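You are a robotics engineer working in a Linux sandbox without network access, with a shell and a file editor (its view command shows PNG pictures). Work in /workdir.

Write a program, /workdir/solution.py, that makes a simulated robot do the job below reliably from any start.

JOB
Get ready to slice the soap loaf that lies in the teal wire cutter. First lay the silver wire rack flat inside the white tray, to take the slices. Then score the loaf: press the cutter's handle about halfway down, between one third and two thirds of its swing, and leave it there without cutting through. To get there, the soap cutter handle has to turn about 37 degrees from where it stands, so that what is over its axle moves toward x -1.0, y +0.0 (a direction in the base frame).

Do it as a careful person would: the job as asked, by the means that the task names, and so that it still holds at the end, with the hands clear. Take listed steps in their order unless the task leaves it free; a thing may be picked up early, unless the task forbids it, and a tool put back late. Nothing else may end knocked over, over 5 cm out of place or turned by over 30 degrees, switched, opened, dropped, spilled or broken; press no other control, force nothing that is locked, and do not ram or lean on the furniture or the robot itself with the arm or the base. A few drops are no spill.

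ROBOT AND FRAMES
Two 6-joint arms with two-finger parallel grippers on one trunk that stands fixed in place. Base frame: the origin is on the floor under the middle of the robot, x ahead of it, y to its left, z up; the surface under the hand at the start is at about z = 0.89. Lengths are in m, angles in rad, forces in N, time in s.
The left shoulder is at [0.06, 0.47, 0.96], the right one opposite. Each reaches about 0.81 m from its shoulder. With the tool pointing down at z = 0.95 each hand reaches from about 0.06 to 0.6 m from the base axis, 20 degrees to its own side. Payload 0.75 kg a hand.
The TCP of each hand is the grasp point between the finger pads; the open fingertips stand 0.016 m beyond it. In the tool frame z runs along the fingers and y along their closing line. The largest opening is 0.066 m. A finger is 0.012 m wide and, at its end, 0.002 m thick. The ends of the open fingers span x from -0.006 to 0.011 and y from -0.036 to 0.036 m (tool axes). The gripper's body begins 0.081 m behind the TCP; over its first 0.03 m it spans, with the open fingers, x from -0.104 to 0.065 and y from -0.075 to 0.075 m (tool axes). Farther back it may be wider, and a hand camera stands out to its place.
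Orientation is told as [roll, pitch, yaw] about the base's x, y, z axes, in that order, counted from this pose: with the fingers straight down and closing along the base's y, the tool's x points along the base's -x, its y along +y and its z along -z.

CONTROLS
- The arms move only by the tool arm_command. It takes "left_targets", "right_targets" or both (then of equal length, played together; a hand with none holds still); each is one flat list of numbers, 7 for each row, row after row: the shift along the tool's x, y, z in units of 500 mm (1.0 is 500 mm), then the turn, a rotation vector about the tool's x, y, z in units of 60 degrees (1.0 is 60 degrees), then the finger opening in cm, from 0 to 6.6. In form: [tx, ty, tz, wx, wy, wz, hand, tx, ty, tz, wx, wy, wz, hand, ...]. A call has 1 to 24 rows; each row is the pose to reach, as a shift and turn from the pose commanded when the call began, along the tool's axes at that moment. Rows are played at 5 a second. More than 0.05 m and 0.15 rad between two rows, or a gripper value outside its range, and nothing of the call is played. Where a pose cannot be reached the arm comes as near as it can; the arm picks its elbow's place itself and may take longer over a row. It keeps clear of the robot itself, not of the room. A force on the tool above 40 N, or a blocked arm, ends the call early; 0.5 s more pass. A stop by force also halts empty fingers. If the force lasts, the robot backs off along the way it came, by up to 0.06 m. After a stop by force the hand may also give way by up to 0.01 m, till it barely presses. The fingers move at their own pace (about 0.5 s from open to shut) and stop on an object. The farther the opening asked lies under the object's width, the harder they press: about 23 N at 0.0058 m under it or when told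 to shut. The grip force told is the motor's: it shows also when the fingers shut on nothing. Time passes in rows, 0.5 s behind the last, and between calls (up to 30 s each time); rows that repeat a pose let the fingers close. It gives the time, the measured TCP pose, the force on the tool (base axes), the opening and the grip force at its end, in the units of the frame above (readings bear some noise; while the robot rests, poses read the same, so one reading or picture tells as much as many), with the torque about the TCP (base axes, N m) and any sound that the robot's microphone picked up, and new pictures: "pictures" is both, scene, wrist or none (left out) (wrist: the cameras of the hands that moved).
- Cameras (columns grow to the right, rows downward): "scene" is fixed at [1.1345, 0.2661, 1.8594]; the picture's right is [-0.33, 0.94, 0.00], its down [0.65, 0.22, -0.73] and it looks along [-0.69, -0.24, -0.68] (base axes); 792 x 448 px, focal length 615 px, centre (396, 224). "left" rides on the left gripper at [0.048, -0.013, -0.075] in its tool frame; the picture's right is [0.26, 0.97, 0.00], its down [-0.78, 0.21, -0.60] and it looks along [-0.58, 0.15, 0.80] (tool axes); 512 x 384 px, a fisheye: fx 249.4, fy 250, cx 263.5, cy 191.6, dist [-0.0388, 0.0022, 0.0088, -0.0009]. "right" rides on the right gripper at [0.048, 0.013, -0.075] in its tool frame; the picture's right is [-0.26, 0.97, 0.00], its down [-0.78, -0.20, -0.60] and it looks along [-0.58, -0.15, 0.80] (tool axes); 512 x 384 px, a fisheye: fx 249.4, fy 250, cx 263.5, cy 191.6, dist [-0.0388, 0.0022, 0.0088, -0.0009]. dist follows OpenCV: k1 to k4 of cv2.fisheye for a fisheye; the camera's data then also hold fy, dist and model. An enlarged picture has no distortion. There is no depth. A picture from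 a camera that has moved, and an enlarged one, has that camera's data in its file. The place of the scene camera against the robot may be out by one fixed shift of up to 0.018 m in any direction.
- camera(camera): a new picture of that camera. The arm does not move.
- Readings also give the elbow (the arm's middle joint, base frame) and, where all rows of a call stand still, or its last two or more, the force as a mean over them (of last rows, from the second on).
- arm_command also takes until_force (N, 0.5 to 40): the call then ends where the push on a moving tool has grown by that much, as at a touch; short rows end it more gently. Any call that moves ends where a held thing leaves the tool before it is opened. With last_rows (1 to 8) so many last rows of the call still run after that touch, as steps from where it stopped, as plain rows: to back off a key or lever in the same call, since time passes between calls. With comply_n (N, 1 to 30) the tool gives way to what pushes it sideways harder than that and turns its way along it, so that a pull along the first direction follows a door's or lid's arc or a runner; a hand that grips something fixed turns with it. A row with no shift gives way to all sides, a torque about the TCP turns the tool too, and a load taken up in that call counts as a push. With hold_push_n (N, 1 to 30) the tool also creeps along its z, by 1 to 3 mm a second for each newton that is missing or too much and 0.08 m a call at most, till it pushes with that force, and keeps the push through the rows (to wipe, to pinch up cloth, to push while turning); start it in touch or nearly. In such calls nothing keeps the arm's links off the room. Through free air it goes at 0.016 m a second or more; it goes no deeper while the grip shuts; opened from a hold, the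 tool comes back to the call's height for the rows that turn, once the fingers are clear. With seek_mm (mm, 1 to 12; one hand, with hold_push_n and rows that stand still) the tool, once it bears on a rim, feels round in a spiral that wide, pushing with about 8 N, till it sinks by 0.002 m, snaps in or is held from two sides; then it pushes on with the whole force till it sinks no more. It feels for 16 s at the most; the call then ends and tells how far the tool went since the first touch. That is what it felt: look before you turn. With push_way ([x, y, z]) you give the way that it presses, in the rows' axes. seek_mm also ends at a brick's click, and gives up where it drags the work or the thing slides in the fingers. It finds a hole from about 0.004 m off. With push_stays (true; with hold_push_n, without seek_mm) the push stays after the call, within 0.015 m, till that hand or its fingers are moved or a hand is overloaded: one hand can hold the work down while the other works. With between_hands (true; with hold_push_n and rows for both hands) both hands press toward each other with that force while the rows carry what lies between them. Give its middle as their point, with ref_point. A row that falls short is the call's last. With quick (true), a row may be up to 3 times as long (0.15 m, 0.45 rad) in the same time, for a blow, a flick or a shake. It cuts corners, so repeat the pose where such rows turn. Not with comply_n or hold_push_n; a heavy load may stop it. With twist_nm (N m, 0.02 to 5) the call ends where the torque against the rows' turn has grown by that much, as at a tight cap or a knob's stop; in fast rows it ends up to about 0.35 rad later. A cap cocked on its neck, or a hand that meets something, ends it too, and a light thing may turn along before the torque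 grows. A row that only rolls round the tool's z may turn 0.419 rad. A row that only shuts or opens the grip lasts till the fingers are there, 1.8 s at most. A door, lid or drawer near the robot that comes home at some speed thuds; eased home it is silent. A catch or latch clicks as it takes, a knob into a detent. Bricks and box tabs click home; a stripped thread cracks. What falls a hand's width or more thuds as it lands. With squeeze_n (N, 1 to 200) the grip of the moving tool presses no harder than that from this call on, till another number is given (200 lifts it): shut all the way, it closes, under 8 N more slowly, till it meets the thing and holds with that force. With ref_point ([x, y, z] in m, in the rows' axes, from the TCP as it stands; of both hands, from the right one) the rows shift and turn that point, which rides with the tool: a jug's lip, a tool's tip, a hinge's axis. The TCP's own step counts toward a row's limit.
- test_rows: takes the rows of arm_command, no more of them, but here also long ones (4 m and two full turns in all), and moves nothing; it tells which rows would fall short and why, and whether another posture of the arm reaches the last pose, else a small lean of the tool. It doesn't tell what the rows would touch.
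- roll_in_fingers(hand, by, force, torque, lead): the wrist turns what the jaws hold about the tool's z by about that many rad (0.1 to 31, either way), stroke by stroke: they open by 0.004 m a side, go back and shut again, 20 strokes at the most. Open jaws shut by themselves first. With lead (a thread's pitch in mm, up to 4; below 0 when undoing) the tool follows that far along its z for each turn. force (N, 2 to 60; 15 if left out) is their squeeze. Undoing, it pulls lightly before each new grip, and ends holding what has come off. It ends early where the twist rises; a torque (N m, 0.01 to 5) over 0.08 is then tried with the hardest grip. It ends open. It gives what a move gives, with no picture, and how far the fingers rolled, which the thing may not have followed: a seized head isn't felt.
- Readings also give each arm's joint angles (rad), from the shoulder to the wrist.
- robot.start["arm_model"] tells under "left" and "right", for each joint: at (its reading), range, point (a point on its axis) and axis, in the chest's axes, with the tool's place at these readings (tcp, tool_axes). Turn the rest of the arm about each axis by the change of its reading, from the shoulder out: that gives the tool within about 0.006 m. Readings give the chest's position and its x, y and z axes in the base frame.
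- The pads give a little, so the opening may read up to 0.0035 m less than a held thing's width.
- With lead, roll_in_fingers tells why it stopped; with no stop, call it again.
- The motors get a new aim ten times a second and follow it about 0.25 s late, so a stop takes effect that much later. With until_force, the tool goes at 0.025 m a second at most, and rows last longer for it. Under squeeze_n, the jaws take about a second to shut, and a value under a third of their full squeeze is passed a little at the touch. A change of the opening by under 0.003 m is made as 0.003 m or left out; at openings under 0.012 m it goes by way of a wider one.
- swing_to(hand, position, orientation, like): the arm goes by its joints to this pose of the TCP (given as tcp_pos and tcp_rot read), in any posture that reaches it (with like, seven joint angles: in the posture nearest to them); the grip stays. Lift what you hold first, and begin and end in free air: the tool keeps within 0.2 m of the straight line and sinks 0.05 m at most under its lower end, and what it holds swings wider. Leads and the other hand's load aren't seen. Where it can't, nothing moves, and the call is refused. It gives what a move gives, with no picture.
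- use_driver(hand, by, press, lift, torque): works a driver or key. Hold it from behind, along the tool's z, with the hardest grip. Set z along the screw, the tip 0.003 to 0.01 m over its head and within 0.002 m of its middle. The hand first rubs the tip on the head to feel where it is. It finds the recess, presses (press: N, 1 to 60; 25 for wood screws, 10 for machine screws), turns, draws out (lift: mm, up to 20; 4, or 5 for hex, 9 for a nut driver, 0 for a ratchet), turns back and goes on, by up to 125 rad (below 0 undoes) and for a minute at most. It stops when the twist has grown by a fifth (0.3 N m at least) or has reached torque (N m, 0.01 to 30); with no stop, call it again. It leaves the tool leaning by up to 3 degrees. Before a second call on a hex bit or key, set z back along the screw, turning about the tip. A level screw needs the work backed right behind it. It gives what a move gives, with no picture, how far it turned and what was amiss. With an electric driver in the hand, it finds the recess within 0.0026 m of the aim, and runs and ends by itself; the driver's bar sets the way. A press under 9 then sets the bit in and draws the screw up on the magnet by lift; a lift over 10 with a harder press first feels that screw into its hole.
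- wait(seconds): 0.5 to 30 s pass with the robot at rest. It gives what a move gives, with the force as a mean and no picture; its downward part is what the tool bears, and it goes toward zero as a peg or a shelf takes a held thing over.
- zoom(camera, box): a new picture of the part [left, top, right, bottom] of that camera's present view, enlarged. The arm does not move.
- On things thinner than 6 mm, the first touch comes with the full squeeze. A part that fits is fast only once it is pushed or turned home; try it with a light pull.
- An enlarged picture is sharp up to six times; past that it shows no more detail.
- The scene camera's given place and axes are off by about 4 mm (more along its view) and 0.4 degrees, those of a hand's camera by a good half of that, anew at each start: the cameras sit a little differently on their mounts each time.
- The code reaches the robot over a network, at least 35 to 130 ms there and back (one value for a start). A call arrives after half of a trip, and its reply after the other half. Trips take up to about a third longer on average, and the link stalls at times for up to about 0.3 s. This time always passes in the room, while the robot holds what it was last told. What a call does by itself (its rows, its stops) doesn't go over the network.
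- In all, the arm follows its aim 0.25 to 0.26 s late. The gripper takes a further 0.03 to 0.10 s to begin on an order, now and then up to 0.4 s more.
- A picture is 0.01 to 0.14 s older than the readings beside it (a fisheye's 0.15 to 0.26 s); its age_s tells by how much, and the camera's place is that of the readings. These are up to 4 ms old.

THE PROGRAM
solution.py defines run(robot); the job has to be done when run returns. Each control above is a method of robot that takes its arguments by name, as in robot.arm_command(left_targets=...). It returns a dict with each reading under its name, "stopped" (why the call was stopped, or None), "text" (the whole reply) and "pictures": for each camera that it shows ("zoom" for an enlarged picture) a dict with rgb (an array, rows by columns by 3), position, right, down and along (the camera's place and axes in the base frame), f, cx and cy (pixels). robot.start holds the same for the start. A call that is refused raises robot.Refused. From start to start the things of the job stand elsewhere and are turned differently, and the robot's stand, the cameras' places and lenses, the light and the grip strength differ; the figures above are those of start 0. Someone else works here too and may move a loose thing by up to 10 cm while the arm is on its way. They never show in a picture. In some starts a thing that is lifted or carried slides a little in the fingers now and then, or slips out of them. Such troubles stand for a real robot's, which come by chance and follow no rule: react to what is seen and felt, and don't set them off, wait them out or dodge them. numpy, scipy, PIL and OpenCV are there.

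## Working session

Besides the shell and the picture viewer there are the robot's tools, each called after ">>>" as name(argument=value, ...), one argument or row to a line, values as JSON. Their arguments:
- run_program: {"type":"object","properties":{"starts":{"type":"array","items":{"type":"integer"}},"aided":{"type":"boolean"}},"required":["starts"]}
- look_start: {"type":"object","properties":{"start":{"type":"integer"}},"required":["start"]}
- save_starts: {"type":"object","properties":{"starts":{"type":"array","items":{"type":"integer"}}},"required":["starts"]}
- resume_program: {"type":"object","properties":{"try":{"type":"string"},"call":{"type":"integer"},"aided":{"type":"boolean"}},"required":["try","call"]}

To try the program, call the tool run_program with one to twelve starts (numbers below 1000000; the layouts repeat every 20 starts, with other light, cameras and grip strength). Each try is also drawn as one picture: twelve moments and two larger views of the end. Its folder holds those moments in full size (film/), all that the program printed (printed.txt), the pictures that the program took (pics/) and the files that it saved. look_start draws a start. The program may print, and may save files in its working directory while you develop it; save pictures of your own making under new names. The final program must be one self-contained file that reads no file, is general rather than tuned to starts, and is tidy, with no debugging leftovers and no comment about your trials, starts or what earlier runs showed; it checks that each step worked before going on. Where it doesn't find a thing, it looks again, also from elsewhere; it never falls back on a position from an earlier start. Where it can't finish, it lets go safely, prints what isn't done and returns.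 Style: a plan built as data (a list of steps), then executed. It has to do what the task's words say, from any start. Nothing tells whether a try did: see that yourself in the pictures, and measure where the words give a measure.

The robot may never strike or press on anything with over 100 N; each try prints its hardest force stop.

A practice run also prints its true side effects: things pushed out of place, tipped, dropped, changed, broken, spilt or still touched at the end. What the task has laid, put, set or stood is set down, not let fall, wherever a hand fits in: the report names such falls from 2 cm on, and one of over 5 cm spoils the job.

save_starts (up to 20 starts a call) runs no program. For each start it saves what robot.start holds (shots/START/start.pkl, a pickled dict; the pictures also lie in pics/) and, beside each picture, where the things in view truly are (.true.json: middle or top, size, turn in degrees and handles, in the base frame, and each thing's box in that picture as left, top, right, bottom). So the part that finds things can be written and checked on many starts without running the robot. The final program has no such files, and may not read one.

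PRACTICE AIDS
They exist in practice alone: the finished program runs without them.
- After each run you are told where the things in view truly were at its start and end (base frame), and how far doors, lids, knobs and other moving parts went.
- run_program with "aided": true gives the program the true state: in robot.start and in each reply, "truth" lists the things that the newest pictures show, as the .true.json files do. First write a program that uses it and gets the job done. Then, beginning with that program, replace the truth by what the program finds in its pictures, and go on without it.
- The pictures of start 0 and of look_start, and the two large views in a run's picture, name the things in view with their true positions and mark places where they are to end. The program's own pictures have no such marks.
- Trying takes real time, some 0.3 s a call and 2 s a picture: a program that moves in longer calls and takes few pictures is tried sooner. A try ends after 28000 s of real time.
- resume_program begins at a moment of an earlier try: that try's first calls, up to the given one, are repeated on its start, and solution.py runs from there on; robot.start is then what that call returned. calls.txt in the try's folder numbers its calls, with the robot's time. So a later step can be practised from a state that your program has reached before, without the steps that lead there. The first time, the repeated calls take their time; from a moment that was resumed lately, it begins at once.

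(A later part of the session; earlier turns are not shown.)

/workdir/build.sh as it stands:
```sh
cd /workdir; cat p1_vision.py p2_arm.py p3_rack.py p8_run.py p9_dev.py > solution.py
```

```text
truly, parts that move: soap cutter handle turns from 0 (shut) to 74 (open) degrees: 74 at the start, 38.3 to 74.6 on the way, 38.4 at the end; alcohol spray bottle trigger turns from 0 (shut) to 20 (open) degrees: -0 at the start, -0 to -0 on the way, -0 at the end; eleventh wire peg turns from 0 (shut) to 360 (open) degrees: -0 at the start, -0 to -0 on the way, -0 at the end; tenth wire peg turns from 0 (shut) to 360 (open) degrees: -0 at the start, -0 to -0 on the way, -0 at the end; eighth wire peg turns from 0 (shut) to 360 (open) degrees: -0 at the start, -0 to -0 on the way, -0 at the end; seventh wire peg turns from 0 (shut) to 360 (open) degrees: -0 at the start, -0 to -0 on the way, -0 at the end; fourth wire peg turns from 0 (shut) to 360 (open) degrees: -0 at the start, -0 to -0 on the way, -0 at the end; third wire peg turns from 0 (shut) to 360 (open) degrees: -0 at the start, -0 to -0 on the way, -0 at the end
Done: lay the wire rack flat inside the tray
Done: press the cutter's handle halfway down

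start 139: the program ran to its end; ended at 205 s after 107 calls; force stops 0; side effects: none; picture: runs/031_start139/film.png
truly, at the start (base frame, m): wire drying rack middle [0.668, -0.293, 0.901], turned -76.0 degrees; white drying tray top [0.39, -0.3, 0.894], turned 90.0 degrees; soap cutter handle middle [0.636, 0.1, 1.049], turned to 74.0 degrees (shut 0.0, open 74.0); alcohol spray bottle trigger middle [0.38, -0.609, 1.07], turned to -0.0 degrees (shut 0.0, open 20.0); soap loaf middle [0.442, 0.504, 0.939], turned -166.0 degrees; alcohol spray bottle middle [0.38, -0.64, 1.002], turned -90.0 degrees; soap loaf middle [0.471, 0.411, 0.939], turned -166.0 degrees; drying tray middle [0.39, -0.3, 0.901], turned 90.0 degrees; scrap tub middle [0.4, 0.74, 0.93], turned 93.0 degrees
truly, at the end (base frame, m): wire drying rack middle [0.395, -0.302, 0.905], turned -93.0 degrees; white drying tray top [0.39, -0.3, 0.894], turned 90.0 degrees; soap cutter handle middle [0.563, 0.1, 1.049], turned to 39.9 degrees (shut 0.0, open 74.0); alcohol spray bottle trigger middle [0.38, -0.609, 1.07], turned to -0.0 degrees (shut 0.0, open 20.0); alcohol spray bottle middle [0.38, -0.64, 1.002], turned -90.0 degrees; eleventh wire peg middle [0.45, 0.248, 1.08], turned to -0.0 degrees (shut 0.0, open 360.0); soap loaf middle [0.442, 0.504, 0.939], turned -166.0 degrees; tenth wire peg middle [0.45, 0.22, 1.08], turned to -0.0 degrees (shut 0.0, open 360.0); soap loaf middle [0.471, 0.411, 0.939], turned -166.0 degrees; ninth wire peg middle [0.45, 0.191, 1.08], turned to 0.0 degrees (shut 0.0, open 360.0); drying tray middle [0.39, -0.3, 0.901], turned 90.0 degrees; seventh wire peg middle [0.45, 0.134, 1.08], turned to -0.0 degrees (shut 0.0, open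 360.0); scrap tub middle [0.4, 0.74, 0.93], turned 93.0 degrees; sixth wire peg middle [0.45, 0.106, 1.08], turned to 0.0 degrees (shut 0.0, open 360.0); fifth wire peg middle [0.45, 0.077, 1.08], turned to 0.0 degrees (shut 0.0, open 360.0)
truly, parts that move: soap cutter handle turns from 0 (shut) to 74 (open) degrees: 74 at the start, 39.5 to 75.2 on the way, 39.9 at the end; alcohol spray bottle trigger turns from 0 (shut) to 20 (open) degrees: -0 at the start, -0 to -0 on the way, -0 at the end; second wire peg turns from 0 (shut) to 360 (open) degrees: -0 at the start, -0 to -0 on the way, -0 at the end; third wire peg turns from 0 (shut) to 360 (open) degrees: -0 at the start, -0 to -0 on the way, -0 at the end; fourth wire peg turns from 0 (shut) to 360 (open) degrees: -0 at the start, -0 to -0 on the way, -0 at the end; kitchen scale tare button slides from 0 (shut) to 2 (open) mm: -0 at the start, -0 to -0 on the way, -0 at the end; tenth wire peg turns from 0 (shut) to 360 (open) degrees: -0 at the start, -0 to -0 on the way, -0 at the end; eleventh wire peg turns from 0 (shut) to 360 (open) degrees: -0 at the start, -0 to -0 on the way, -0 at the end
Trouble: the rack has moved
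Done: lay the wire rack flat inside the tray
Done: press the cutter's handle halfway down

start 140: the program ran to its end; ended at 156 s after 83 calls; force stops 2, the hardest at 40 N; side effects: none; picture: runs/031_start140/film.png
truly, at the start (base frame, m): wire drying rack middle [0.649, -0.273, 0.901], turned -99.0 degrees; white drying tray top [0.39, -0.25, 0.894], turned 90.0 degrees; soap cutter handle middle [0.636, 0.15, 1.049], turned to 74.0 degrees (shut 0.0, open 74.0); alcohol spray bottle trigger middle [0.38, -0.559, 1.07], turned to -0.0 degrees (shut 0.0, open 20.0); alcohol spray bottle middle [0.38, -0.59, 1.002], turned -90.0 degrees; soap loaf middle [0.442, 0.554, 0.939], turned -166.0 degrees; soap loaf middle [0.471, 0.461, 0.939], turned -166.0 degrees; drying tray middle [0.39, -0.25, 0.901], turned 90.0 degrees; scrap tub middle [0.4, 0.79, 0.93], turned 93.0 degrees; soap loaf middle [0.519, 0.153, 0.954], turned 90.0 degrees
truly, at the end (base frame, m): wire drying rack middle [0.393, -0.253, 0.905], turned -91.0 degrees; white drying tray top [0.39, -0.25, 0.894], turned 90.0 degrees; soap cutter handle middle [0.558, 0.15, 1.047], turned to 37.5 degrees (shut 0.0, open 74.0); alcohol spray bottle trigger middle [0.38, -0.559, 1.07], turned to -0.0 degrees (shut 0.0, open 20.0); eleventh wire peg middle [0.444, 0.298, 1.073], turned to -0.0 degrees (shut 0.0, open 360.0); alcohol spray bottle middle [0.38, -0.59, 1.002], turned -90.0 degrees; tenth wire peg middle [0.444, 0.27, 1.073], turned to -0.0 degrees (shut 0.0, open 360.0); ninth wire peg middle [0.444, 0.241, 1.073], turned to 0.0 degrees (shut 0.0, open 360.0); soap loaf middle [0.442, 0.554, 0.939], turned -166.0 degrees; soap loaf middle [0.471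, 0.461, 0.939], turned -166.0 degrees; eighth wire peg middle [0.444, 0.213, 1.073], turned to -0.0 degrees (shut 0.0, open 360.0); seventh wire peg middle [0.444, 0.184, 1.073], turned to -0.0 degrees (shut 0.0, open 360.0); sixth wire peg middle [0.444, 0.155, 1.073], turned to 0.0 degrees (shut 0.0, open 360.0); drying tray middle [0.39, -0.25, 0.901], turned 90.0 degrees; fifth wire peg middle [0.444, 0.127, 1.073], turned to 0.0 degrees (shut 0.0, open 360.0); fourth wire peg middle [0.444, 0.098, 1.073], turned to -0.0 degrees (shut 0.0, open 360.0)
truly, parts that move: soap cutter handle turns from 0 (shut) to 74 (open) degrees: 74 at the start, 37.4 to 74 on the way, 37.5 at the end; alcohol spray bottle trigger turns from 0 (shut) to 20 (open) degrees: -0 at the start, -0 to -0 on the way, -0 at the end; fourth wire peg turns from 0 (shut) to 360 (open) degrees: -0 at the start, -0 to -0 on the way, -0 at the end; first wire peg turns from 0 (shut) to 360 (open) degrees: 0 at the start, 0 to 0 on the way, 0 at the end; second wire peg turns from 0 (shut) to 360 (open) degrees: -0 at the start, -0 to -0 on the way, -0 at the end; third wire peg turns from 0 (shut) to 360 (open) degrees: -0 at the start, -0 to -0 on the way, -0 at the end; kitchen scale tare button slides from 0 (shut) to 2 (open) mm: -0 at the start, -0 to -0 on the way, -0 at the end; seventh wire peg turns from 0 (shut) to 360 (open) degrees: -0 at the start, -0 to -0 on the way, -0 at the end
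Trouble: the right arm was stopped: stopped in row 5 (right hand): the force on the tool passed its limit at 40 N (the readings are from after the stop); the commanded pose is now the measured one
Done: lay the wire rack flat inside the tray
Done: press the cutter's handle halfway down

start 141: the program ran to its end; ended at 139 s after 72 calls; force stops 0; side effects: none; picture: runs/031_start141/film.png
truly, at the start (base frame, m): wire drying rack middle [0.697, -0.253, 0.901], turned -92.0 degrees; white drying tray top [0.39, -0.3, 0.894], turned 90.0 degrees; soap cutter handle middle [0.636, 0.1, 1.049], turned to 74.0 degrees (shut 0.0, open 74.0); alcohol spray bottle trigger middle [0.38, -0.609, 1.07], turned to -0.0 degrees (shut 0.0, open 20.0); soap loaf middle [0.442, 0.504, 0.939], turned -166.0 degrees; alcohol spray bottle middle [0.38, -0.64, 1.002], turned -90.0 degrees; soap loaf middle [0.471, 0.411, 0.939], turned -166.0 degrees; drying tray middle [0.39, -0.3, 0.901], turned 90.0 degrees; eleventh wire peg middle [0.559, 0.248, 1.138], turned to -0.0 degrees (shut 0.0, open 360.0); tenth wire peg middle [0.559, 0.22, 1.138], turned to -0.0 degrees (shut 0.0, open 360.0); ninth wire peg middle [0.559, 0.191, 1.138], turned to 0.0 degrees (shut 0.0, open 360.0); scrap tub middle [0.4, 0.74, 0.93], turned 93.0 degrees; eighth wire peg middle [0.559, 0.163, 1.138], turned to -0.0 degrees (shut 0.0, open 360.0); seventh wire peg middle [0.559, 0.134, 1.138], turned to -0.0 degrees (shut 0.0, open 360.0); sixth wire peg middle [0.559, 0.105, 1.138], turned to 0.0 degrees (shut 0.0, open 360.0)
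truly, at the end (base frame, m): wire drying rack middle [0.392, -0.3, 0.905], turned -92.0 degrees; white drying tray top [0.39, -0.3, 0.894], turned 90.0 degrees; soap cutter handle middle [0.561, 0.1, 1.048], turned to 38.7 degrees (shut 0.0, open 74.0); alcohol spray bottle trigger middle [0.38, -0.609, 1.07], turned to -0.0 degrees (shut 0.0, open 20.0); eleventh wire peg middle [0.447, 0.248, 1.076], turned to -0.0 degrees (shut 0.0, open 360.0); alcohol spray bottle middle [0.38, -0.64, 1.002], turned -90.0 degrees; soap loaf middle [0.442, 0.504, 0.939], turned -166.0 degrees; tenth wire peg middle [0.447, 0.22, 1.076], turned to -0.0 degrees (shut 0.0, open 360.0); soap loaf middle [0.471, 0.411, 0.939], turned -166.0 degrees; ninth wire peg middle [0.447, 0.191, 1.076], turned to 0.0 degrees (shut 0.0, open 360.0); drying tray middle [0.39, -0.3, 0.901], turned 90.0 degrees; eighth wire peg middle [0.447, 0.163, 1.076], turned to -0.0 degrees (shut 0.0, open 360.0); seventh wire peg middle [0.447, 0.134, 1.076], turned to -0.0 degrees (shut 0.0, open 360.0); scrap tub middle [0.4, 0.74, 0.93], turned 93.0 degrees; sixth wire peg middle [0.447, 0.105, 1.076], turned to 0.0 degrees (shut 0.0, open 360.0); fifth wire peg middle [0.447, 0.077, 1.076], turned to 0.0 degrees (shut 0.0, open 360.0)
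truly, parts that move: soap cutter handle turns from 0 (shut) to 74 (open) degrees: 74 at the start, 38.5 to 75.2 on the way, 38.7 at the end; alcohol spray bottle trigger turns from 0 (shut) to 20 (open) degrees: -0 at the start, -0 to -0 on the way, -0 at the end; eleventh wire peg turns from 0 (shut) to 360 (open) degrees: -0 at the start, -0 to -0 on the way, -0 at the end; tenth wire peg turns from 0 (shut) to 360 (open) degrees: -0 at the start, -0 to -0 on the way, -0 at the end; ninth wire peg turns from 0 (shut) to 360 (open) degrees: 0 at the start, 0 to 0 on the way, 0 at the end; eighth wire peg turns from 0 (shut) to 360 (open) degrees: -0 at the start, -0 to -0 on the way, -0 at the end; seventh wire peg turns from 0 (shut) to 360 (open) degrees: -0 at the start, -0 to -0 on the way, -0 at the end; sixth wire peg turns from 0 (shut) to 360 (open) degrees: 0 at the start, 0 to 0 on the way, 0 at the end
Trouble: the rack has moved
Done: lay the wire rack flat inside the tray
Done: press the cutter's handle halfway down

start 142: the program ran to its end; ended at 159 s after 89 calls; force stops 0; side effects: none; picture: runs/031_start142/film.png
truly, at the start (base frame, m): wire drying rack middle [0.676, -0.294, 0.901], turned -82.0 degrees; white drying tray top [0.39, -0.3, 0.894], turned 90.0 degrees; soap cutter handle middle [0.636, 0.1, 1.049], turned to 74.0 degrees (shut 0.0, open 74.0); alcohol spray bottle trigger middle [0.38, -0.609, 1.07], turned to -0.0 degrees (shut 0.0, open 20.0); soap loaf middle [0.442, 0.504, 0.939], turned -166.0 degrees; alcohol spray bottle middle [0.38, -0.64, 1.002], turned -90.0 degrees; soap loaf middle [0.471, 0.411, 0.939], turned -166.0 degrees; drying tray middle [0.39, -0.3, 0.901], turned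 90.0 degrees; scrap tub middle [0.4, 0.74, 0.93], turned 93.0 degrees
truly, at the end (base frame, m): wire drying rack middle [0.392, -0.299, 0.905], turned -92.0 degrees; white drying tray top [0.39, -0.3, 0.894], turned 90.0 degrees; soap cutter handle middle [0.56, 0.1, 1.048], turned to 38.7 degrees (shut 0.0, open 74.0); alcohol spray bottle trigger middle [0.38, -0.609, 1.07], turned to -0.0 degrees (shut 0.0, open 20.0); eleventh wire peg middle [0.447, 0.248, 1.076], turned to -0.0 degrees (shut 0.0, open 360.0); alcohol spray bottle middle [0.38, -0.64, 1.002], turned -90.0 degrees; soap loaf middle [0.442, 0.504, 0.939], turned -166.0 degrees; soap loaf middle [0.471, 0.411, 0.939], turned -166.0 degrees; tenth wire peg middle [0.447, 0.22, 1.076], turned to -0.0 degrees (shut 0.0, open 360.0); ninth wire peg middle [0.447, 0.191, 1.076], turned to 0.0 degrees (shut 0.0, open 360.0); drying tray middle [0.39, -0.3, 0.901], turned 90.0 degrees; eighth wire peg middle [0.447, 0.163, 1.076], turned to -0.0 degrees (shut 0.0, open 360.0); seventh wire peg middle [0.447, 0.134, 1.076], turned to -0.0 degrees (shut 0.0, open 360.0); scrap tub middle [0.4, 0.74, 0.93], turned 93.0 degrees; sixth wire peg middle [0.447, 0.106, 1.076], turned to 0.0 degrees (shut 0.0, open 360.0); fifth wire peg middle [0.447, 0.077, 1.076], turned to 0.0 degrees (shut 0.0, open 360.0)
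truly, parts that move: soap cutter handle turns from 0 (shut) to 74 (open) degrees: 74 at the start, 38.5 to 74.4 on the way, 38.7 at the end; alcohol spray bottle trigger turns from 0 (shut) to 20 (open) degrees: -0 at the start, -0 to -0 on the way, -0 at the end; first wire peg turns from 0 (shut) to 360 (open) degrees: 0 at the start, 0 to 0 on the way, 0 at the end; kitchen scale tare button slides from 0 (shut) to 2 (open) mm: -0 at the start, -0 to -0 on the way, -0 at the end; ninth wire peg turns from 0 (shut) to 360 (open) degrees: 0 at the start, 0 to 0 on the way, 0 at the end; tenth wire peg turns from 0 (shut) to 360 (open) degrees: -0 at the start, -0 to -0 on the way, -0 at the end; eighth wire peg turns from 0 (shut) to 360 (open) degrees: -0 at the start, -0 to -0 on the way, -0 at the end; eleventh wire peg turns from 0 (shut) to 360 (open) degrees: -0 at the start, -0 to -0 on the way, -0 at the end
Done: lay the wire rack flat inside the tray
Done: press the cutter's handle halfway down

start 143: the program ran to its end; ended at 107 s after 64 calls; force stops 0; side effects: none; picture: runs/031_start143/film.png
truly, at the start (base frame, m): wire drying rack middle [0.635, -0.175, 0.901], turned 84.0 degrees; white drying tray top [0.376, -0.272, 0.894], turned -94.0 degrees; soap cutter handle middle [0.636, 0.2, 1.049], turned to 74.0 degrees (shut 0.0, open 74.0); alcohol spray bottle trigger middle [0.38, -0.509, 1.07], turned to -0.0 degrees (shut 0.0, open 20.0); alcohol spray bottle middle [0.38, -0.54, 1.002], turned -90.0 degrees; soap loaf middle [0.471, 0.511, 0.939], turned -166.0 degrees; eleventh wire peg middle [0.559, 0.348, 1.138], turned to -0.0 degrees (shut 0.0, open 360.0); soap loaf middle [0.442, 0.604, 0.939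], turned -166.0 degrees; tenth wire peg middle [0.559, 0.32, 1.138], turned to -0.0 degrees (shut 0.0, open 360.0); ninth wire peg middle [0.559, 0.291, 1.138], turned to 0.0 degrees (shut 0.0, open 360.0); eighth wire peg middle [0.559, 0.263, 1.138], turned to -0.0 degrees (shut 0.0, open 360.0); drying tray middle [0.376, -0.272, 0.901], turned -94.0 degrees; seventh wire peg middle [0.559, 0.234, 1.138], turned to -0.0 degrees (shut 0.0, open 360.0); sixth wire peg middle [0.559, 0.205, 1.138], turned to 0.0 degrees (shut 0.0, open 360.0); fifth wire peg middle [0.559, 0.177, 1.138], turned to 0.0 degrees (shut 0.0, open 360.0); soap loaf middle [0.519, 0.203, 0.954], turned 90.0 degrees
truly, at the end (base frame, m): wire drying rack middle [0.381, -0.274, 0.905], turned 92.0 degrees; white drying tray top [0.376, -0.272, 0.894], turned -94.0 degrees; soap cutter handle middle [0.558, 0.2, 1.047], turned to 37.6 degrees (shut 0.0, open 74.0); alcohol spray bottle trigger middle [0.38, -0.509, 1.07], turned to -0.0 degrees (shut 0.0, open 20.0); eleventh wire peg middle [0.444, 0.348, 1.073], turned to -0.0 degrees (shut 0.0, open 360.0); tenth wire peg middle [0.444, 0.32, 1.073], turned to -0.0 degrees (shut 0.0, open 360.0); alcohol spray bottle middle [0.38, -0.54, 1.002], turned -90.0 degrees; ninth wire peg middle [0.444, 0.291, 1.073], turned to 0.0 degrees (shut 0.0, open 360.0); eighth wire peg middle [0.444, 0.263, 1.073], turned to -0.0 degrees (shut 0.0, open 360.0); seventh wire peg middle [0.444, 0.234, 1.073], turned to -0.0 degrees (shut 0.0, open 360.0); soap loaf middle [0.471, 0.511, 0.939], turned -166.0 degrees; soap loaf middle [0.442, 0.604, 0.939], turned -166.0 degrees; sixth wire peg middle [0.444, 0.205, 1.073], turned to 0.0 degrees (shut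 0.0, open 360.0); fifth wire peg middle [0.444, 0.177, 1.073], turned to 0.0 degrees (shut 0.0, open 360.0); drying tray middle [0.376, -0.272, 0.901], turned -94.0 degrees; fourth wire peg middle [0.444, 0.148, 1.073], turned to -0.0 degrees (shut 0.0, open 360.0)
truly, parts that move: soap cutter handle turns from 0 (shut) to 74 (open) degrees: 74 at the start, 37.4 to 75.2 on the way, 37.6 at the end; alcohol spray bottle trigger turns from 0 (shut) to 20 (open) degrees: -0 at the start, -0 to -0 on the way, -0 at the end; eleventh wire peg turns from 0 (shut) to 360 (open) degrees: -0 at the start, -0 to -0 on the way, -0 at the end; tenth wire peg turns from 0 (shut) to 360 (open) degrees: -0 at the start, -0 to -0 on the way, -0 at the end; ninth wire peg turns from 0 (shut) to 360 (open) degrees: 0 at the start, 0 to 0 on the way, 0 at the end; eighth wire peg turns from 0 (shut) to 360 (open) degrees: -0 at the start, -0 to -0 on the way, -0 at the end; seventh wire peg turns from 0 (shut) to 360 (open) degrees: -0 at the start, -0 to -0 on the way, -0 at the end; sixth wire peg turns from 0 (shut) to 360 (open) degrees: 0 at the start, 0 to 0 on the way, 0 at the end
Done: lay the wire rack flat inside the tray
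Done: press the cutter's handle halfway down

start 144: the program ran to its end; ended at 101 s after 59 calls; force stops 1, the hardest at 40 N; side effects: none; picture: runs/031_start144/film.png
truly, at the start (base frame, m): wire drying rack middle [0.669, -0.308, 0.901], turned 84.0 degrees; white drying tray top [0.4, -0.337, 0.894], turned -108.0 degrees; soap cutter handle middle [0.636, 0.1, 1.049], turned to 74.0 degrees (shut 0.0, open 74.0); alcohol spray bottle trigger middle [0.38, -0.609, 1.07], turned to -0.0 degrees (shut 0.0, open 20.0); soap loaf middle [0.442, 0.504, 0.939], turned -166.0 degrees; alcohol spray bottle middle [0.38, -0.64, 1.002], turned -90.0 degrees; soap loaf middle [0.471, 0.411, 0.939], turned -166.0 degrees; drying tray middle [0.4, -0.337, 0.901], turned -108.0 degrees; scrap tub middle [0.4, 0.74, 0.93], turned 93.0 degrees
truly, at the end (base frame, m): wire drying rack middle [0.402, -0.341, 0.905], turned 73.0 degrees; white drying tray top [0.4, -0.337, 0.894], turned -108.0 degrees; soap cutter handle middle [0.56, 0.1, 1.048], turned to 38.6 degrees (shut 0.0, open 74.0); alcohol spray bottle trigger middle [0.38, -0.609, 1.07], turned to -0.0 degrees (shut 0.0, open 20.0); alcohol spray bottle middle [0.38, -0.64, 1.002], turned -90.0 degrees; soap loaf middle [0.442, 0.504, 0.939], turned -166.0 degrees; tenth wire peg middle [0.446, 0.22, 1.076], turned to -0.0 degrees (shut 0.0, open 360.0); soap loaf middle [0.471, 0.411, 0.939], turned -166.0 degrees; ninth wire peg middle [0.446, 0.191, 1.076], turned to 0.0 degrees (shut 0.0, open 360.0); drying tray middle [0.4, -0.337, 0.901], turned -108.0 degrees; eighth wire peg middle [0.446, 0.163, 1.076], turned to -0.0 degrees (shut 0.0, open 360.0); seventh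 wire peg middle [0.446, 0.134, 1.076], turned to -0.0 degrees (shut 0.0, open 360.0); scrap tub middle [0.4, 0.74, 0.93], turned 93.0 degrees; sixth wire peg middle [0.446, 0.106, 1.076], turned to 0.0 degrees (shut 0.0, open 360.0)
truly, parts that move: soap cutter handle turns from 0 (shut) to 74 (open) degrees: 74 at the start, 38.6 to 74.7 on the way, 38.6 at the end; alcohol spray bottle trigger turns from 0 (shut) to 20 (open) degrees: -0 at the start, -0 to -0 on the way, -0 at the end; first wire peg turns from 0 (shut) to 360 (open) degrees: 0 at the start, 0 to 0 on the way, 0 at the end; ninth wire peg turns from 0 (shut) to 360 (open) degrees: 0 at the start, 0 to 0 on the way, 0 at the end; tenth wire peg turns from 0 (shut) to 360 (open) degrees: -0 at the start, -0 to -0 on the way, -0 at the end; eleventh wire peg turns from 0 (shut) to 360 (open) degrees: -0 at the start, -0 to -0 on the way, -0 at the end; eighth wire peg turns from 0 (shut) to 360 (open) degrees: -0 at the start, -0 to -0 on the way, -0 at the end; seventh wire peg turns from 0 (shut) to 360 (open) degrees: -0 at the start, -0 to -0 on the way, -0 at the end
Done: lay the wire rack flat inside the tray
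Done: press the cutter's handle halfway down

start 145: the program ran to its end; ended at 159 s after 89 calls; force stops 0; side effects: none; picture: runs/031_start145/film.png
truly, at the start (base frame, m): wire drying rack middle [0.706, -0.147, 0.901], turned -53.0 degrees; white drying tray top [0.39, -0.2, 0.894], turned 90.0 degrees; soap cutter handle middle [0.636, 0.2, 1.049], turned to 74.0 degrees (shut 0.0, open 74.0); alcohol spray bottle trigger middle [0.38, -0.509, 1.07], turned to -0.0 degrees (shut 0.0, open 20.0); alcohol spray bottle middle [0.38, -0.54, 1.002], turned -90.0 degrees; soap loaf middle [0.471, 0.511, 0.939], turned -166.0 degrees; soap loaf middle [0.442, 0.604, 0.939], turned -166.0 degrees; tenth wire peg middle [0.559, 0.32, 1.138], turned to -0.0 degrees (shut 0.0, open 360.0); ninth wire peg middle [0.559, 0.291, 1.138], turned to 0.0 degrees (shut 0.0, open 360.0); seventh wire peg middle [0.559, 0.234, 1.138], turned to -0.0 degrees (shut 0.0, open 360.0); sixth wire peg middle [0.559, 0.205, 1.138], turned to 0.0 degrees (shut 0.0, open 360.0); drying tray middle [0.39, -0.2, 0.901], turned 90.0 degrees; fifth wire peg middle [0.559, 0.177, 1.138], turned to 0.0 degrees (shut 0.0, open 360.0); soap loaf middle [0.519, 0.203, 0.954], turned 90.0 degrees; wire soap cutter middle [0.474, 0.2, 0.922], turned 90.0 degrees
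truly, at the end (base frame, m): wire drying rack middle [0.394, -0.195, 0.905], turned -89.0 degrees; white drying tray top [0.389, -0.2, 0.894], turned 90.0 degrees; soap cutter handle middle [0.561, 0.2, 1.048], turned to 39.1 degrees (shut 0.0, open 74.0); alcohol spray bottle trigger middle [0.38, -0.509, 1.07], turned to -0.0 degrees (shut 0.0, open 20.0); tenth wire peg middle [0.448, 0.32, 1.077], turned to -0.0 degrees (shut 0.0, open 360.0); alcohol spray bottle middle [0.38, -0.54, 1.002], turned -90.0 degrees; ninth wire peg middle [0.448, 0.291, 1.077], turned to 0.0 degrees (shut 0.0, open 360.0); eighth wire peg middle [0.448, 0.263, 1.077], turned to -0.0 degrees (shut 0.0, open 360.0); seventh wire peg middle [0.448, 0.234, 1.077], turned to -0.0 degrees (shut 0.0, open 360.0); soap loaf middle [0.471, 0.511, 0.939], turned -166.0 degrees; soap loaf middle [0.442, 0.604, 0.939], turned -166.0 degrees; fourth wire peg middle [0.448, 0.148, 1.077], turned to -0.0 degrees (shut 0.0, open 360.0); drying tray middle [0.389, -0.2, 0.901], turned 90.0 degrees; soap loaf middle [0.518, 0.203, 0.954], turned 90.0 degrees; second wire peg middle [0.448, 0.091, 1.077], turned to -0.0 degrees (shut 0.0, open 360.0); wire soap cutter middle [0.474, 0.2, 0.922], turned 90.0 degrees
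truly, parts that move: soap cutter handle turns from 0 (shut) to 74 (open) degrees: 74 at the start, 38.5 to 75.1 on the way, 39.1 at the end; alcohol spray bottle trigger turns from 0 (shut) to 20 (open) degrees: -0 at the start, -0 to -0 on the way, -0 at the end; tenth wire peg turns from 0 (shut) to 360 (open) degrees: -0 at the start, -0 to -0 on the way, -0 at the end; ninth wire peg turns from 0 (shut) to 360 (open) degrees: 0 at the start, 0 to 0 on the way, 0 at the end; seventh wire peg turns from 0 (shut) to 360 (open) degrees: -0 at the start, -0 to -0 on the way, -0 at the end; sixth wire peg turns from 0 (shut) to 360 (open) degrees: 0 at the start, 0 to 0 on the way, 0 at the end; fifth wire peg turns from 0 (shut) to 360 (open) degrees: 0 at the start, 0 to 0 on the way, 0 at the end; first wire peg turns from 0 (shut) to 360 (open) degrees: 0 at the start, 0 to 0 on the way, 0 at the end
Done: lay the wire rack flat inside the tray
Done: press the cutter's handle halfway down

start 164: the program ran to its end; ended at 142 s after 73 calls; force stops 2, the hardest at 40 N; side effects: none; picture: runs/031_start164/film.png
truly, at the start (base frame, m): wire drying rack middle [0.669, -0.308, 0.901], turned 84.0 degrees; white drying tray top [0.4, -0.337, 0.894], turned -108.0 degrees; soap cutter handle middle [0.636, 0.1, 1.049], turned to 74.0 degrees (shut 0.0, open 74.0); alcohol spray bottle trigger middle [0.38, -0.609, 1.07], turned to -0.0 degrees (shut 0.0, open 20.0); soap loaf middle [0.442, 0.504, 0.939], turned -166.0 degrees; alcohol spray bottle middle [0.38, -0.64, 1.002], turned -90.0 degrees; soap loaf middle [0.471, 0.411, 0.939], turned -166.0 degrees; drying tray middle [0.4, -0.337, 0.901], turned -108.0 degrees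; scrap tub middle [0.4, 0.74, 0.93], turned 93.0 degrees
truly, at the end (base frame, m): wire drying rack middle [0.401, -0.338, 0.905], turned 73.0 degrees; white drying tray top [0.4, -0.337, 0.894], turned -108.0 degrees; soap cutter handle middle [0.559, 0.1, 1.048], turned to 38.1 degrees (shut 0.0, open 74.0); alcohol spray bottle trigger middle [0.38, -0.609, 1.07], turned to -0.0 degrees (shut 0.0, open 20.0); alcohol spray bottle middle [0.38, -0.64, 1.002], turned -90.0 degrees; soap loaf middle [0.442, 0.504, 0.939], turned -166.0 degrees; tenth wire peg middle [0.445, 0.22, 1.075], turned to -0.0 degrees (shut 0.0, open 360.0); soap loaf middle [0.471, 0.411, 0.939], turned -166.0 degrees; ninth wire peg middle [0.445, 0.191, 1.075], turned to 0.0 degrees (shut 0.0, open 360.0); drying tray middle [0.4, -0.337, 0.901], turned -108.0 degrees; eighth wire peg middle [0.445, 0.163, 1.075], turned to -0.0 degrees (shut 0.0, open 360.0); seventh wire peg middle [0.445, 0.134, 1.075], turned to -0.0 degrees (shut 0.0, open 360.0); scrap tub middle [0.4, 0.74, 0.93], turned 93.0 degrees
truly, parts that move: soap cutter handle turns from 0 (shut) to 74 (open) degrees: 74 at the start, 38 to 74.1 on the way, 38.1 at the end; alcohol spray bottle trigger turns from 0 (shut) to 20 (open) degrees: -0 at the start, -0 to -0 on the way, -0 at the end; first wire peg turns from 0 (shut) to 360 (open) degrees: 0 at the start, 0 to 0 on the way, 0 at the end; second wire peg turns from 0 (shut) to 360 (open) degrees: -0 at the start, -0 to -0 on the way, -0 at the end; third wire peg turns from 0 (shut) to 360 (open) degrees: -0 at the start, -0 to -0 on the way, -0 at the end; kitchen scale tare button slides from 0 (shut) to 2 (open) mm: -0 at the start, -0 to -0 on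 the way, -0 at the end; sixth wire peg turns from 0 (shut) to 360 (open) degrees: 0 at the start, 0 to 0 on the way, 0 at the end; tenth wire peg turns from 0 (shut) to 360 (open) degrees: -0 at the start, -0 to -0 on the way, -0 at the end
Trouble: the rack has moved
Done: lay the wire rack flat inside the tray
Done: press the cutter's handle halfway down

start 165: the program ran to its end; ended at 239 s after 121 calls; force stops 1, the hardest at 40 N; side effects: none; picture: runs/031_start165/film.png
truly, at the start (base frame, m): wire drying rack middle [0.706, -0.147, 0.901], turned -53.0 degrees; white drying tray top [0.39, -0.2, 0.894], turned 90.0 degrees; soap cutter handle middle [0.636, 0.2, 1.049], turned to 74.0 degrees (shut 0.0, open 74.0); alcohol spray bottle trigger middle [0.38, -0.509, 1.07], turned to -0.0 degrees (shut 0.0, open 20.0); alcohol spray bottle middle [0.38, -0.54, 1.002], turned -90.0 degrees; soap loaf middle [0.471, 0.511, 0.939], turned -166.0 degrees; eleventh wire peg middle [0.559, 0.348, 1.138], turned to -0.0 degrees (shut 0.0, open 360.0); soap loaf middle [0.442, 0.604, 0.939], turned -166.0 degrees; tenth wire peg middle [0.559, 0.32, 1.138], turned to -0.0 degrees (shut 0.0, open 360.0); drying tray middle [0.39, -0.2, 0.901], turned 90.0 degrees; soap loaf middle [0.519, 0.203, 0.954], turned 90.0 degrees; wire soap cutter middle [0.474, 0.2, 0.922], turned 90.0 degrees
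truly, at the end (base frame, m): wire drying rack middle [0.394, -0.194, 0.905], turned -89.0 degrees; white drying tray top [0.39, -0.2, 0.894], turned 90.0 degrees; soap cutter handle middle [0.56, 0.2, 1.048], turned to 38.4 degrees (shut 0.0, open 74.0); alcohol spray bottle trigger middle [0.38, -0.509, 1.07], turned to -0.0 degrees (shut 0.0, open 20.0); alcohol spray bottle middle [0.38, -0.54, 1.002], turned -90.0 degrees; tenth wire peg middle [0.446, 0.32, 1.076], turned to -0.0 degrees (shut 0.0, open 360.0); ninth wire peg middle [0.446, 0.291, 1.076], turned to 0.0 degrees (shut 0.0, open 360.0); eighth wire peg middle [0.446, 0.263, 1.076], turned to -0.0 degrees (shut 0.0, open 360.0); seventh wire peg middle [0.446, 0.234, 1.076], turned to -0.0 degrees (shut 0.0, open 360.0); soap loaf middle [0.471, 0.511, 0.939], turned -166.0 degrees; soap loaf middle [0.442, 0.604, 0.939], turned -166.0 degrees; fourth wire peg middle [0.446, 0.148, 1.076], turned to -0.0 degrees (shut 0.0, open 360.0); third wire peg middle [0.446, 0.12, 1.076], turned to -0.0 degrees (shut 0.0, open 360.0); drying tray middle [0.39, -0.2, 0.901], turned 90.0 degrees; soap loaf middle [0.518, 0.203, 0.954], turned 90.0 degrees; second wire peg middle [0.446, 0.091, 1.076], turned to -0.0 degrees (shut 0.0, open 360.0)
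truly, parts that move: soap cutter handle turns from 0 (shut) to 74 (open) degrees: 74 at the start, 38.4 to 74.6 on the way, 38.4 at the end; alcohol spray bottle trigger turns from 0 (shut) to 20 (open) degrees: -0 at the start, -0 to -0 on the way, -0 at the end; eleventh wire peg turns from 0 (shut) to 360 (open) degrees: -0 at the start, -0 to -0 on the way, -0 at the end; tenth wire peg turns from 0 (shut) to 360 (open) degrees: -0 at the start, -0 to -0 on the way, -0 at the end; kitchen scale tare button slides from 0 (shut) to 2 (open) mm: -0 at the start, -0 to -0 on the way, -0 at the end; first wire peg turns from 0 (shut) to 360 (open) degrees: 0 at the start, 0 to 0 on the way, 0 at the end; fifth wire peg turns from 0 (shut) to 360 (open) degrees: 0 at the start, 0 to 0 on the way, 0 at the end; ninth wire peg turns from 0 (shut) to 360 (open) degrees: 0 at the start, 0 to 0 on the way, 0 at the end
Trouble: the rack has moved
Trouble: the right arm was stopped: stopped in row 3 (right hand): the held thing left the tool; the commanded pose is now the measured one
Trouble: the wire is sliding out of the fingers
Done: lay the wire rack flat inside the tray
Done: press the cutter's handle halfway down
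```

```bash
cd /workdir && cp solution.py solution_v4_12of12.py && head -c 1500 runs/031_start136/calls.txt; echo; grep -n -i "stop" runs/031_start136/calls.txt | cut -c1-150 | head -30; cat p9_dev.py | head -60
```

```text
1 0.3 s camera
2 2.4 s zoom
3 11.1 s arm_command
4 11.2 s camera
5 14.8 s arm_command
6 14.9 s camera
7 18.8 s arm_command
8 18.9 s camera
9 24.8 s arm_command
10 30.0 s arm_command
11 30.1 s camera
12 32.1 s zoom
13 42.9 s arm_command
14 43.9 s arm_command
15 44.0 s camera
16 47.2 s arm_command
17 47.3 s camera
18 51.0 s arm_command
19 51.1 s camera
20 54.2 s arm_command
21 54.4 s camera
22 57.6 s arm_command
23 57.7 s camera
24 61.1 s arm_command
25 61.2 s camera
26 64.7 s arm_command
27 64.8 s camera
28 65.6 s zoom
29 66.2 s zoom
30 68.9 s arm_command
31 69.0 s camera
32 71.0 s arm_command
33 72.5 s arm_command
34 73.7 s arm_command
35 74.7 s arm_command
36 76.3 s arm_command
37 78.3 s arm_command
38 83.7 s arm_command
39 84.7 s arm_command
40 84.8 s camera
41 86.8 s zoom
42 97.4 s arm_command
43 98.2 s arm_command
44 98.3 s camera
45 101.6 s arm_command
46 101.7 s camera
47 105.3 s arm_command
48 105.4 s camera
49 109.0 s arm_command
50 109.1 s camera
51 112.2 s arm_command
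52 112.3 s camera
53 115.5 s arm_command
54 115.5 s camera
55 116.6 s zoom
56 117.0 s zoom
57 119.7 s arm_command
58 119.8 s camera
59 121.7 s arm_command
60 123.7 s arm_command
61 125.3 s arm_command
62 126.3 s arm_command
63 127.7 s arm_command
64 129.7 s arm_command
65 135.1 s arm_command
66 136.1 s arm_command
67 136.2 s camera
68 138.0 s zoom
69 147.6 s arm_command
70 148.4 s arm_command
71 148.5 s camera
72 151.5 s arm_command
73 151.6 s camera
74 155.0 s arm_command
75 155.1 s camera
76 158.2 s 


np.set_printoptions(suppress=True, linewidth=200, legacy="1.25")
LOG = open("log.txt", "w")
def note(*a):
    print(*a, file=LOG, flush=True)
def show(p):
    return f"[{p.p[0]:.4f} {p.p[1]:.4f} {p.p[2]:.4f} rpy {np.degrees(Rotation.from_matrix(p.R).as_euler('ZYX')[::-1]).round(1)}]"
def note_move(self, off, stopped):
    extra = [l for l in self.reading["text"].split("\n") if (":" not in l or "short" in l or "sound" in l or "heard" in l) and l != stopped]
    note(f"  {self.hand[0]} t={self.reading['time_s']} aim {self.aim.p.round(3)} off {(off[:3] * 1000).round()} {np.degrees(off[3:]).round()} d={self.stretch(self.aim):.3f} F={np.round(self.reading[self.hand + '_contact_force'])} w={self.width}", stopped or "", *extra)
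```

View /workdir/runs/031_start136/film.png

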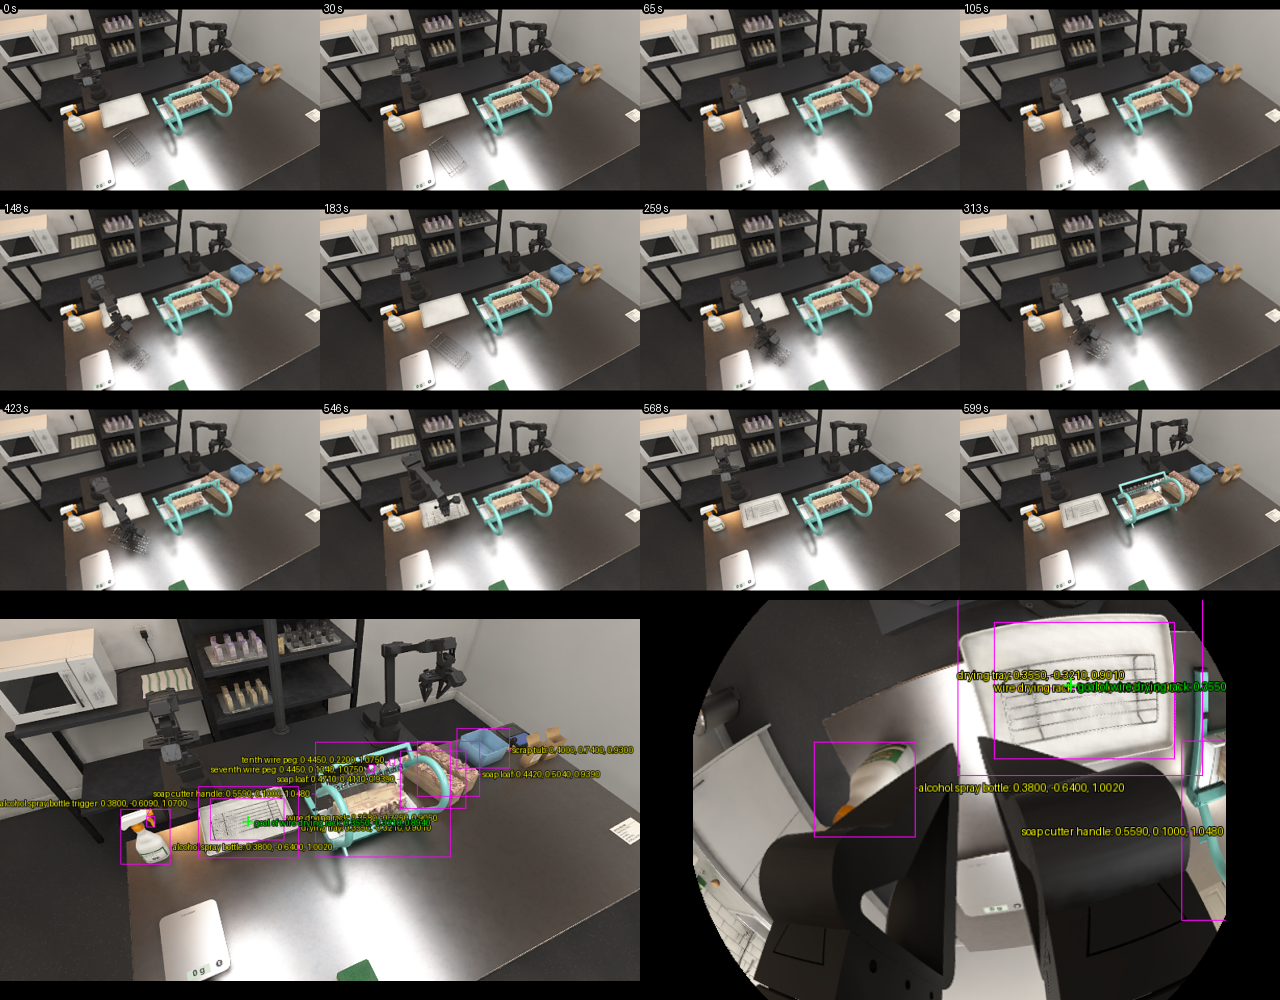

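```bash
cd /workdir && sh build.sh && echo built
```

```text
built
```

>>> run_program(
  starts=[136],
)

```text
start 136: the program ran to its end; ended at 144 s after 81 calls; force stops 1, the hardest at 40 N; side effects: none; picture: runs/032_start136/film.png
truly, at the start (base frame, m): wire drying rack middle [0.659, -0.358, 0.901], turned -163.0 degrees; white drying tray top [0.355, -0.321, 0.894], turned 88.0 degrees; soap cutter handle middle [0.636, 0.1, 1.049], turned to 74.0 degrees (shut 0.0, open 74.0); alcohol spray bottle trigger middle [0.38, -0.609, 1.07], turned to -0.0 degrees (shut 0.0, open 20.0); soap loaf middle [0.442, 0.504, 0.939], turned -166.0 degrees; alcohol spray bottle middle [0.38, -0.64, 1.002], turned -90.0 degrees; soap loaf middle [0.471, 0.411, 0.939], turned -166.0 degrees; drying tray middle [0.355, -0.321, 0.901], turned 88.0 degrees; scrap tub middle [0.4, 0.74, 0.93], turned 93.0 degrees
truly, at the end (base frame, m): wire drying rack middle [0.351, -0.323, 0.905], turned -92.0 degrees; white drying tray top [0.355, -0.321, 0.894], turned 88.0 degrees; soap cutter handle middle [0.561, 0.1, 1.048], turned to 38.7 degrees (shut 0.0, open 74.0); alcohol spray bottle trigger middle [0.38, -0.609, 1.07], turned to -0.0 degrees (shut 0.0, open 20.0); alcohol spray bottle middle [0.38, -0.64, 1.002], turned -90.0 degrees; soap loaf middle [0.442, 0.504, 0.939], turned -166.0 degrees; tenth wire peg middle [0.447, 0.22, 1.077], turned to -0.0 degrees (shut 0.0, open 360.0); soap loaf middle [0.471, 0.411, 0.939], turned -166.0 degrees; ninth wire peg middle [0.447, 0.191, 1.077], turned to 0.0 degrees (shut 0.0, open 360.0); drying tray middle [0.355, -0.321, 0.901], turned 88.0 degrees; eighth wire peg middle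 [0.447, 0.163, 1.077], turned to -0.0 degrees (shut 0.0, open 360.0); seventh wire peg middle [0.447, 0.134, 1.077], turned to -0.0 degrees (shut 0.0, open 360.0); scrap tub middle [0.4, 0.74, 0.93], turned 93.0 degrees
truly, parts that move: soap cutter handle turns from 0 (shut) to 74 (open) degrees: 74 at the start, 38.7 to 74.3 on the way, 38.7 at the end; alcohol spray bottle trigger turns from 0 (shut) to 20 (open) degrees: -0 at the start, -0 to -0 on the way, -0 at the end; kitchen scale tare button slides from 0 (shut) to 2 (open) mm: -0 at the start, -0 to -0 on the way, -0 at the end; eleventh wire peg turns from 0 (shut) to 360 (open) degrees: -0 at the start, -0 to -0 on the way, -0 at the end; ninth wire peg turns from 0 (shut) to 360 (open) degrees: 0 at the start, 0 to 0 on the way, 0 at the end; eighth wire peg turns from 0 (shut) to 360 (open) degrees: -0 at the start, -0 to -0 on the way, -0 at the end; seventh wire peg turns from 0 (shut) to 360 (open) degrees: -0 at the start, -0 to -0 on the way, -0 at the end; sixth wire peg turns from 0 (shut) to 360 (open) degrees: 0 at the start, 0 to 0 on the way, 0 at the end
Trouble: the right arm was stopped: stopped in row 4 (right hand): the held thing left the tool; the commanded pose is now the measured one
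Done: lay the wire rack flat inside the tray
Done: press the cutter's handle halfway down
```

```bash
cd /workdir && cat probe_resume.py; sh build.sh; cat probe_resume.py >> solution.py
```

```text
_run = run
def run(robot):
    start = dict(robot.start)
    start["pictures"] = {h: robot.camera(camera=h)["pictures"][h] for h in ("left", "right")}
    class Proxy:
        def __getattr__(self, k):
            return start if k == "start" else getattr(robot, k)
    _run(Proxy())
```

>>> resume_program(
  try="031_start136",
  call=10,
)

```text
start 136: the program ran to its end; ended at 518 s after 268 calls; force stops 16, the hardest at 40 N; side effects: none; picture: runs/033_start136/film.png
truly, at the start (base frame, m): wire drying rack middle [0.659, -0.358, 0.901], turned -163.0 degrees; white drying tray top [0.355, -0.321, 0.894], turned 88.0 degrees; soap cutter handle middle [0.636, 0.1, 1.049], turned to 74.0 degrees (shut 0.0, open 74.0); alcohol spray bottle trigger middle [0.38, -0.609, 1.07], turned to -0.0 degrees (shut 0.0, open 20.0); soap loaf middle [0.442, 0.504, 0.939], turned -166.0 degrees; alcohol spray bottle middle [0.38, -0.64, 1.002], turned -90.0 degrees; soap loaf middle [0.471, 0.411, 0.939], turned -166.0 degrees; drying tray middle [0.355, -0.321, 0.901], turned 88.0 degrees; scrap tub middle [0.4, 0.74, 0.93], turned 93.0 degrees
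truly, at the end (base frame, m): wire drying rack middle [0.358, -0.322, 0.905], turned -91.0 degrees; white drying tray top [0.355, -0.321, 0.894], turned 88.0 degrees; soap cutter handle middle [0.561, 0.1, 1.048], turned to 38.8 degrees (shut 0.0, open 74.0); alcohol spray bottle trigger middle [0.38, -0.609, 1.07], turned to -0.0 degrees (shut 0.0, open 20.0); soap loaf middle [0.442, 0.504, 0.939], turned -166.0 degrees; alcohol spray bottle middle [0.38, -0.64, 1.002], turned -90.0 degrees; tenth wire peg middle [0.447, 0.22, 1.077], turned to -0.0 degrees (shut 0.0, open 360.0); soap loaf middle [0.471, 0.411, 0.939], turned -166.0 degrees; ninth wire peg middle [0.447, 0.191, 1.077], turned to 0.0 degrees (shut 0.0, open 360.0); eighth wire peg middle [0.447, 0.163, 1.077], turned to -0.0 degrees (shut 0.0, open 360.0); drying tray middle [0.355, -0.321, 0.901], turned 88.0 degrees; seventh wire peg middle [0.447, 0.134, 1.077], turned to -0.0 degrees (shut 0.0, open 360.0); scrap tub middle [0.4, 0.74, 0.93], turned 93.0 degrees
truly, parts that move: soap cutter handle turns from 0 (shut) to 74 (open) degrees: 74 at the start, 38.8 to 74.3 on the way, 38.8 at the end; alcohol spray bottle trigger turns from 0 (shut) to 20 (open) degrees: -0 at the start, -0 to -0 on the way, -0 at the end; kitchen scale tare button slides from 0 (shut) to 2 (open) mm: -0 at the start, -0 to -0 on the way, -0 at the end; tenth wire peg turns from 0 (shut) to 360 (open) degrees: -0 at the start, -0 to -0 on the way, -0 at the end; ninth wire peg turns from 0 (shut) to 360 (open) degrees: 0 at the start, 0 to 0 on the way, 0 at the end; eleventh wire peg turns from 0 (shut) to 360 (open) degrees: -0 at the start, -0 to -0 on the way, -0 at the end; eighth wire peg turns from 0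 (shut) to 360 (open) degrees: -0 at the start, -0 to -0 on the way, -0 at the end; seventh wire peg turns from 0 (shut) to 360 (open) degrees: -0 at the start, -0 to -0 on the way, -0 at the end
Trouble: the right arm was stopped: stopped in row 8 (right hand): the force on the tool passed its limit at 40 N (the readings are from after the stop); the commanded pose is now the measured one
Trouble: the right arm was stopped: stopped in row 4 (right hand): the force on the tool passed its limit at 40 N (the readings are from after the stop); the commanded pose is now the measured one
Trouble: the right arm was stopped: stopped in row 8 (right hand): the force on the tool passed its limit at 40 N (the readings are from after the stop); the commanded pose is now the measured one
Trouble: the right arm was stopped: stopped in row 7 (right hand): the force on the tool passed its limit at 40 N (the readings are from after the stop); the commanded pose is now the measured one
Trouble: the right arm was stopped: stopped in row 8 (right hand): the force on the tool passed its limit at 40 N (the readings are from after the stop); the commanded pose is now the measured one
Trouble: the right arm was stopped: stopped in row 7 (right hand): the force on the tool passed its limit at 40 N (the readings are from after the stop); the commanded pose is now the measured one
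Trouble: the right arm was stopped: stopped in row 6 (right hand): the force on the tool passed its limit at 40 N (the readings are from after the stop); the commanded pose is now the measured one
Trouble: the right arm was stopped: stopped in row 4 (right hand): the held thing left the tool; the commanded pose is now the measured one
Done: lay the wire rack flat inside the tray
Done: press the cutter's handle halfway down
```

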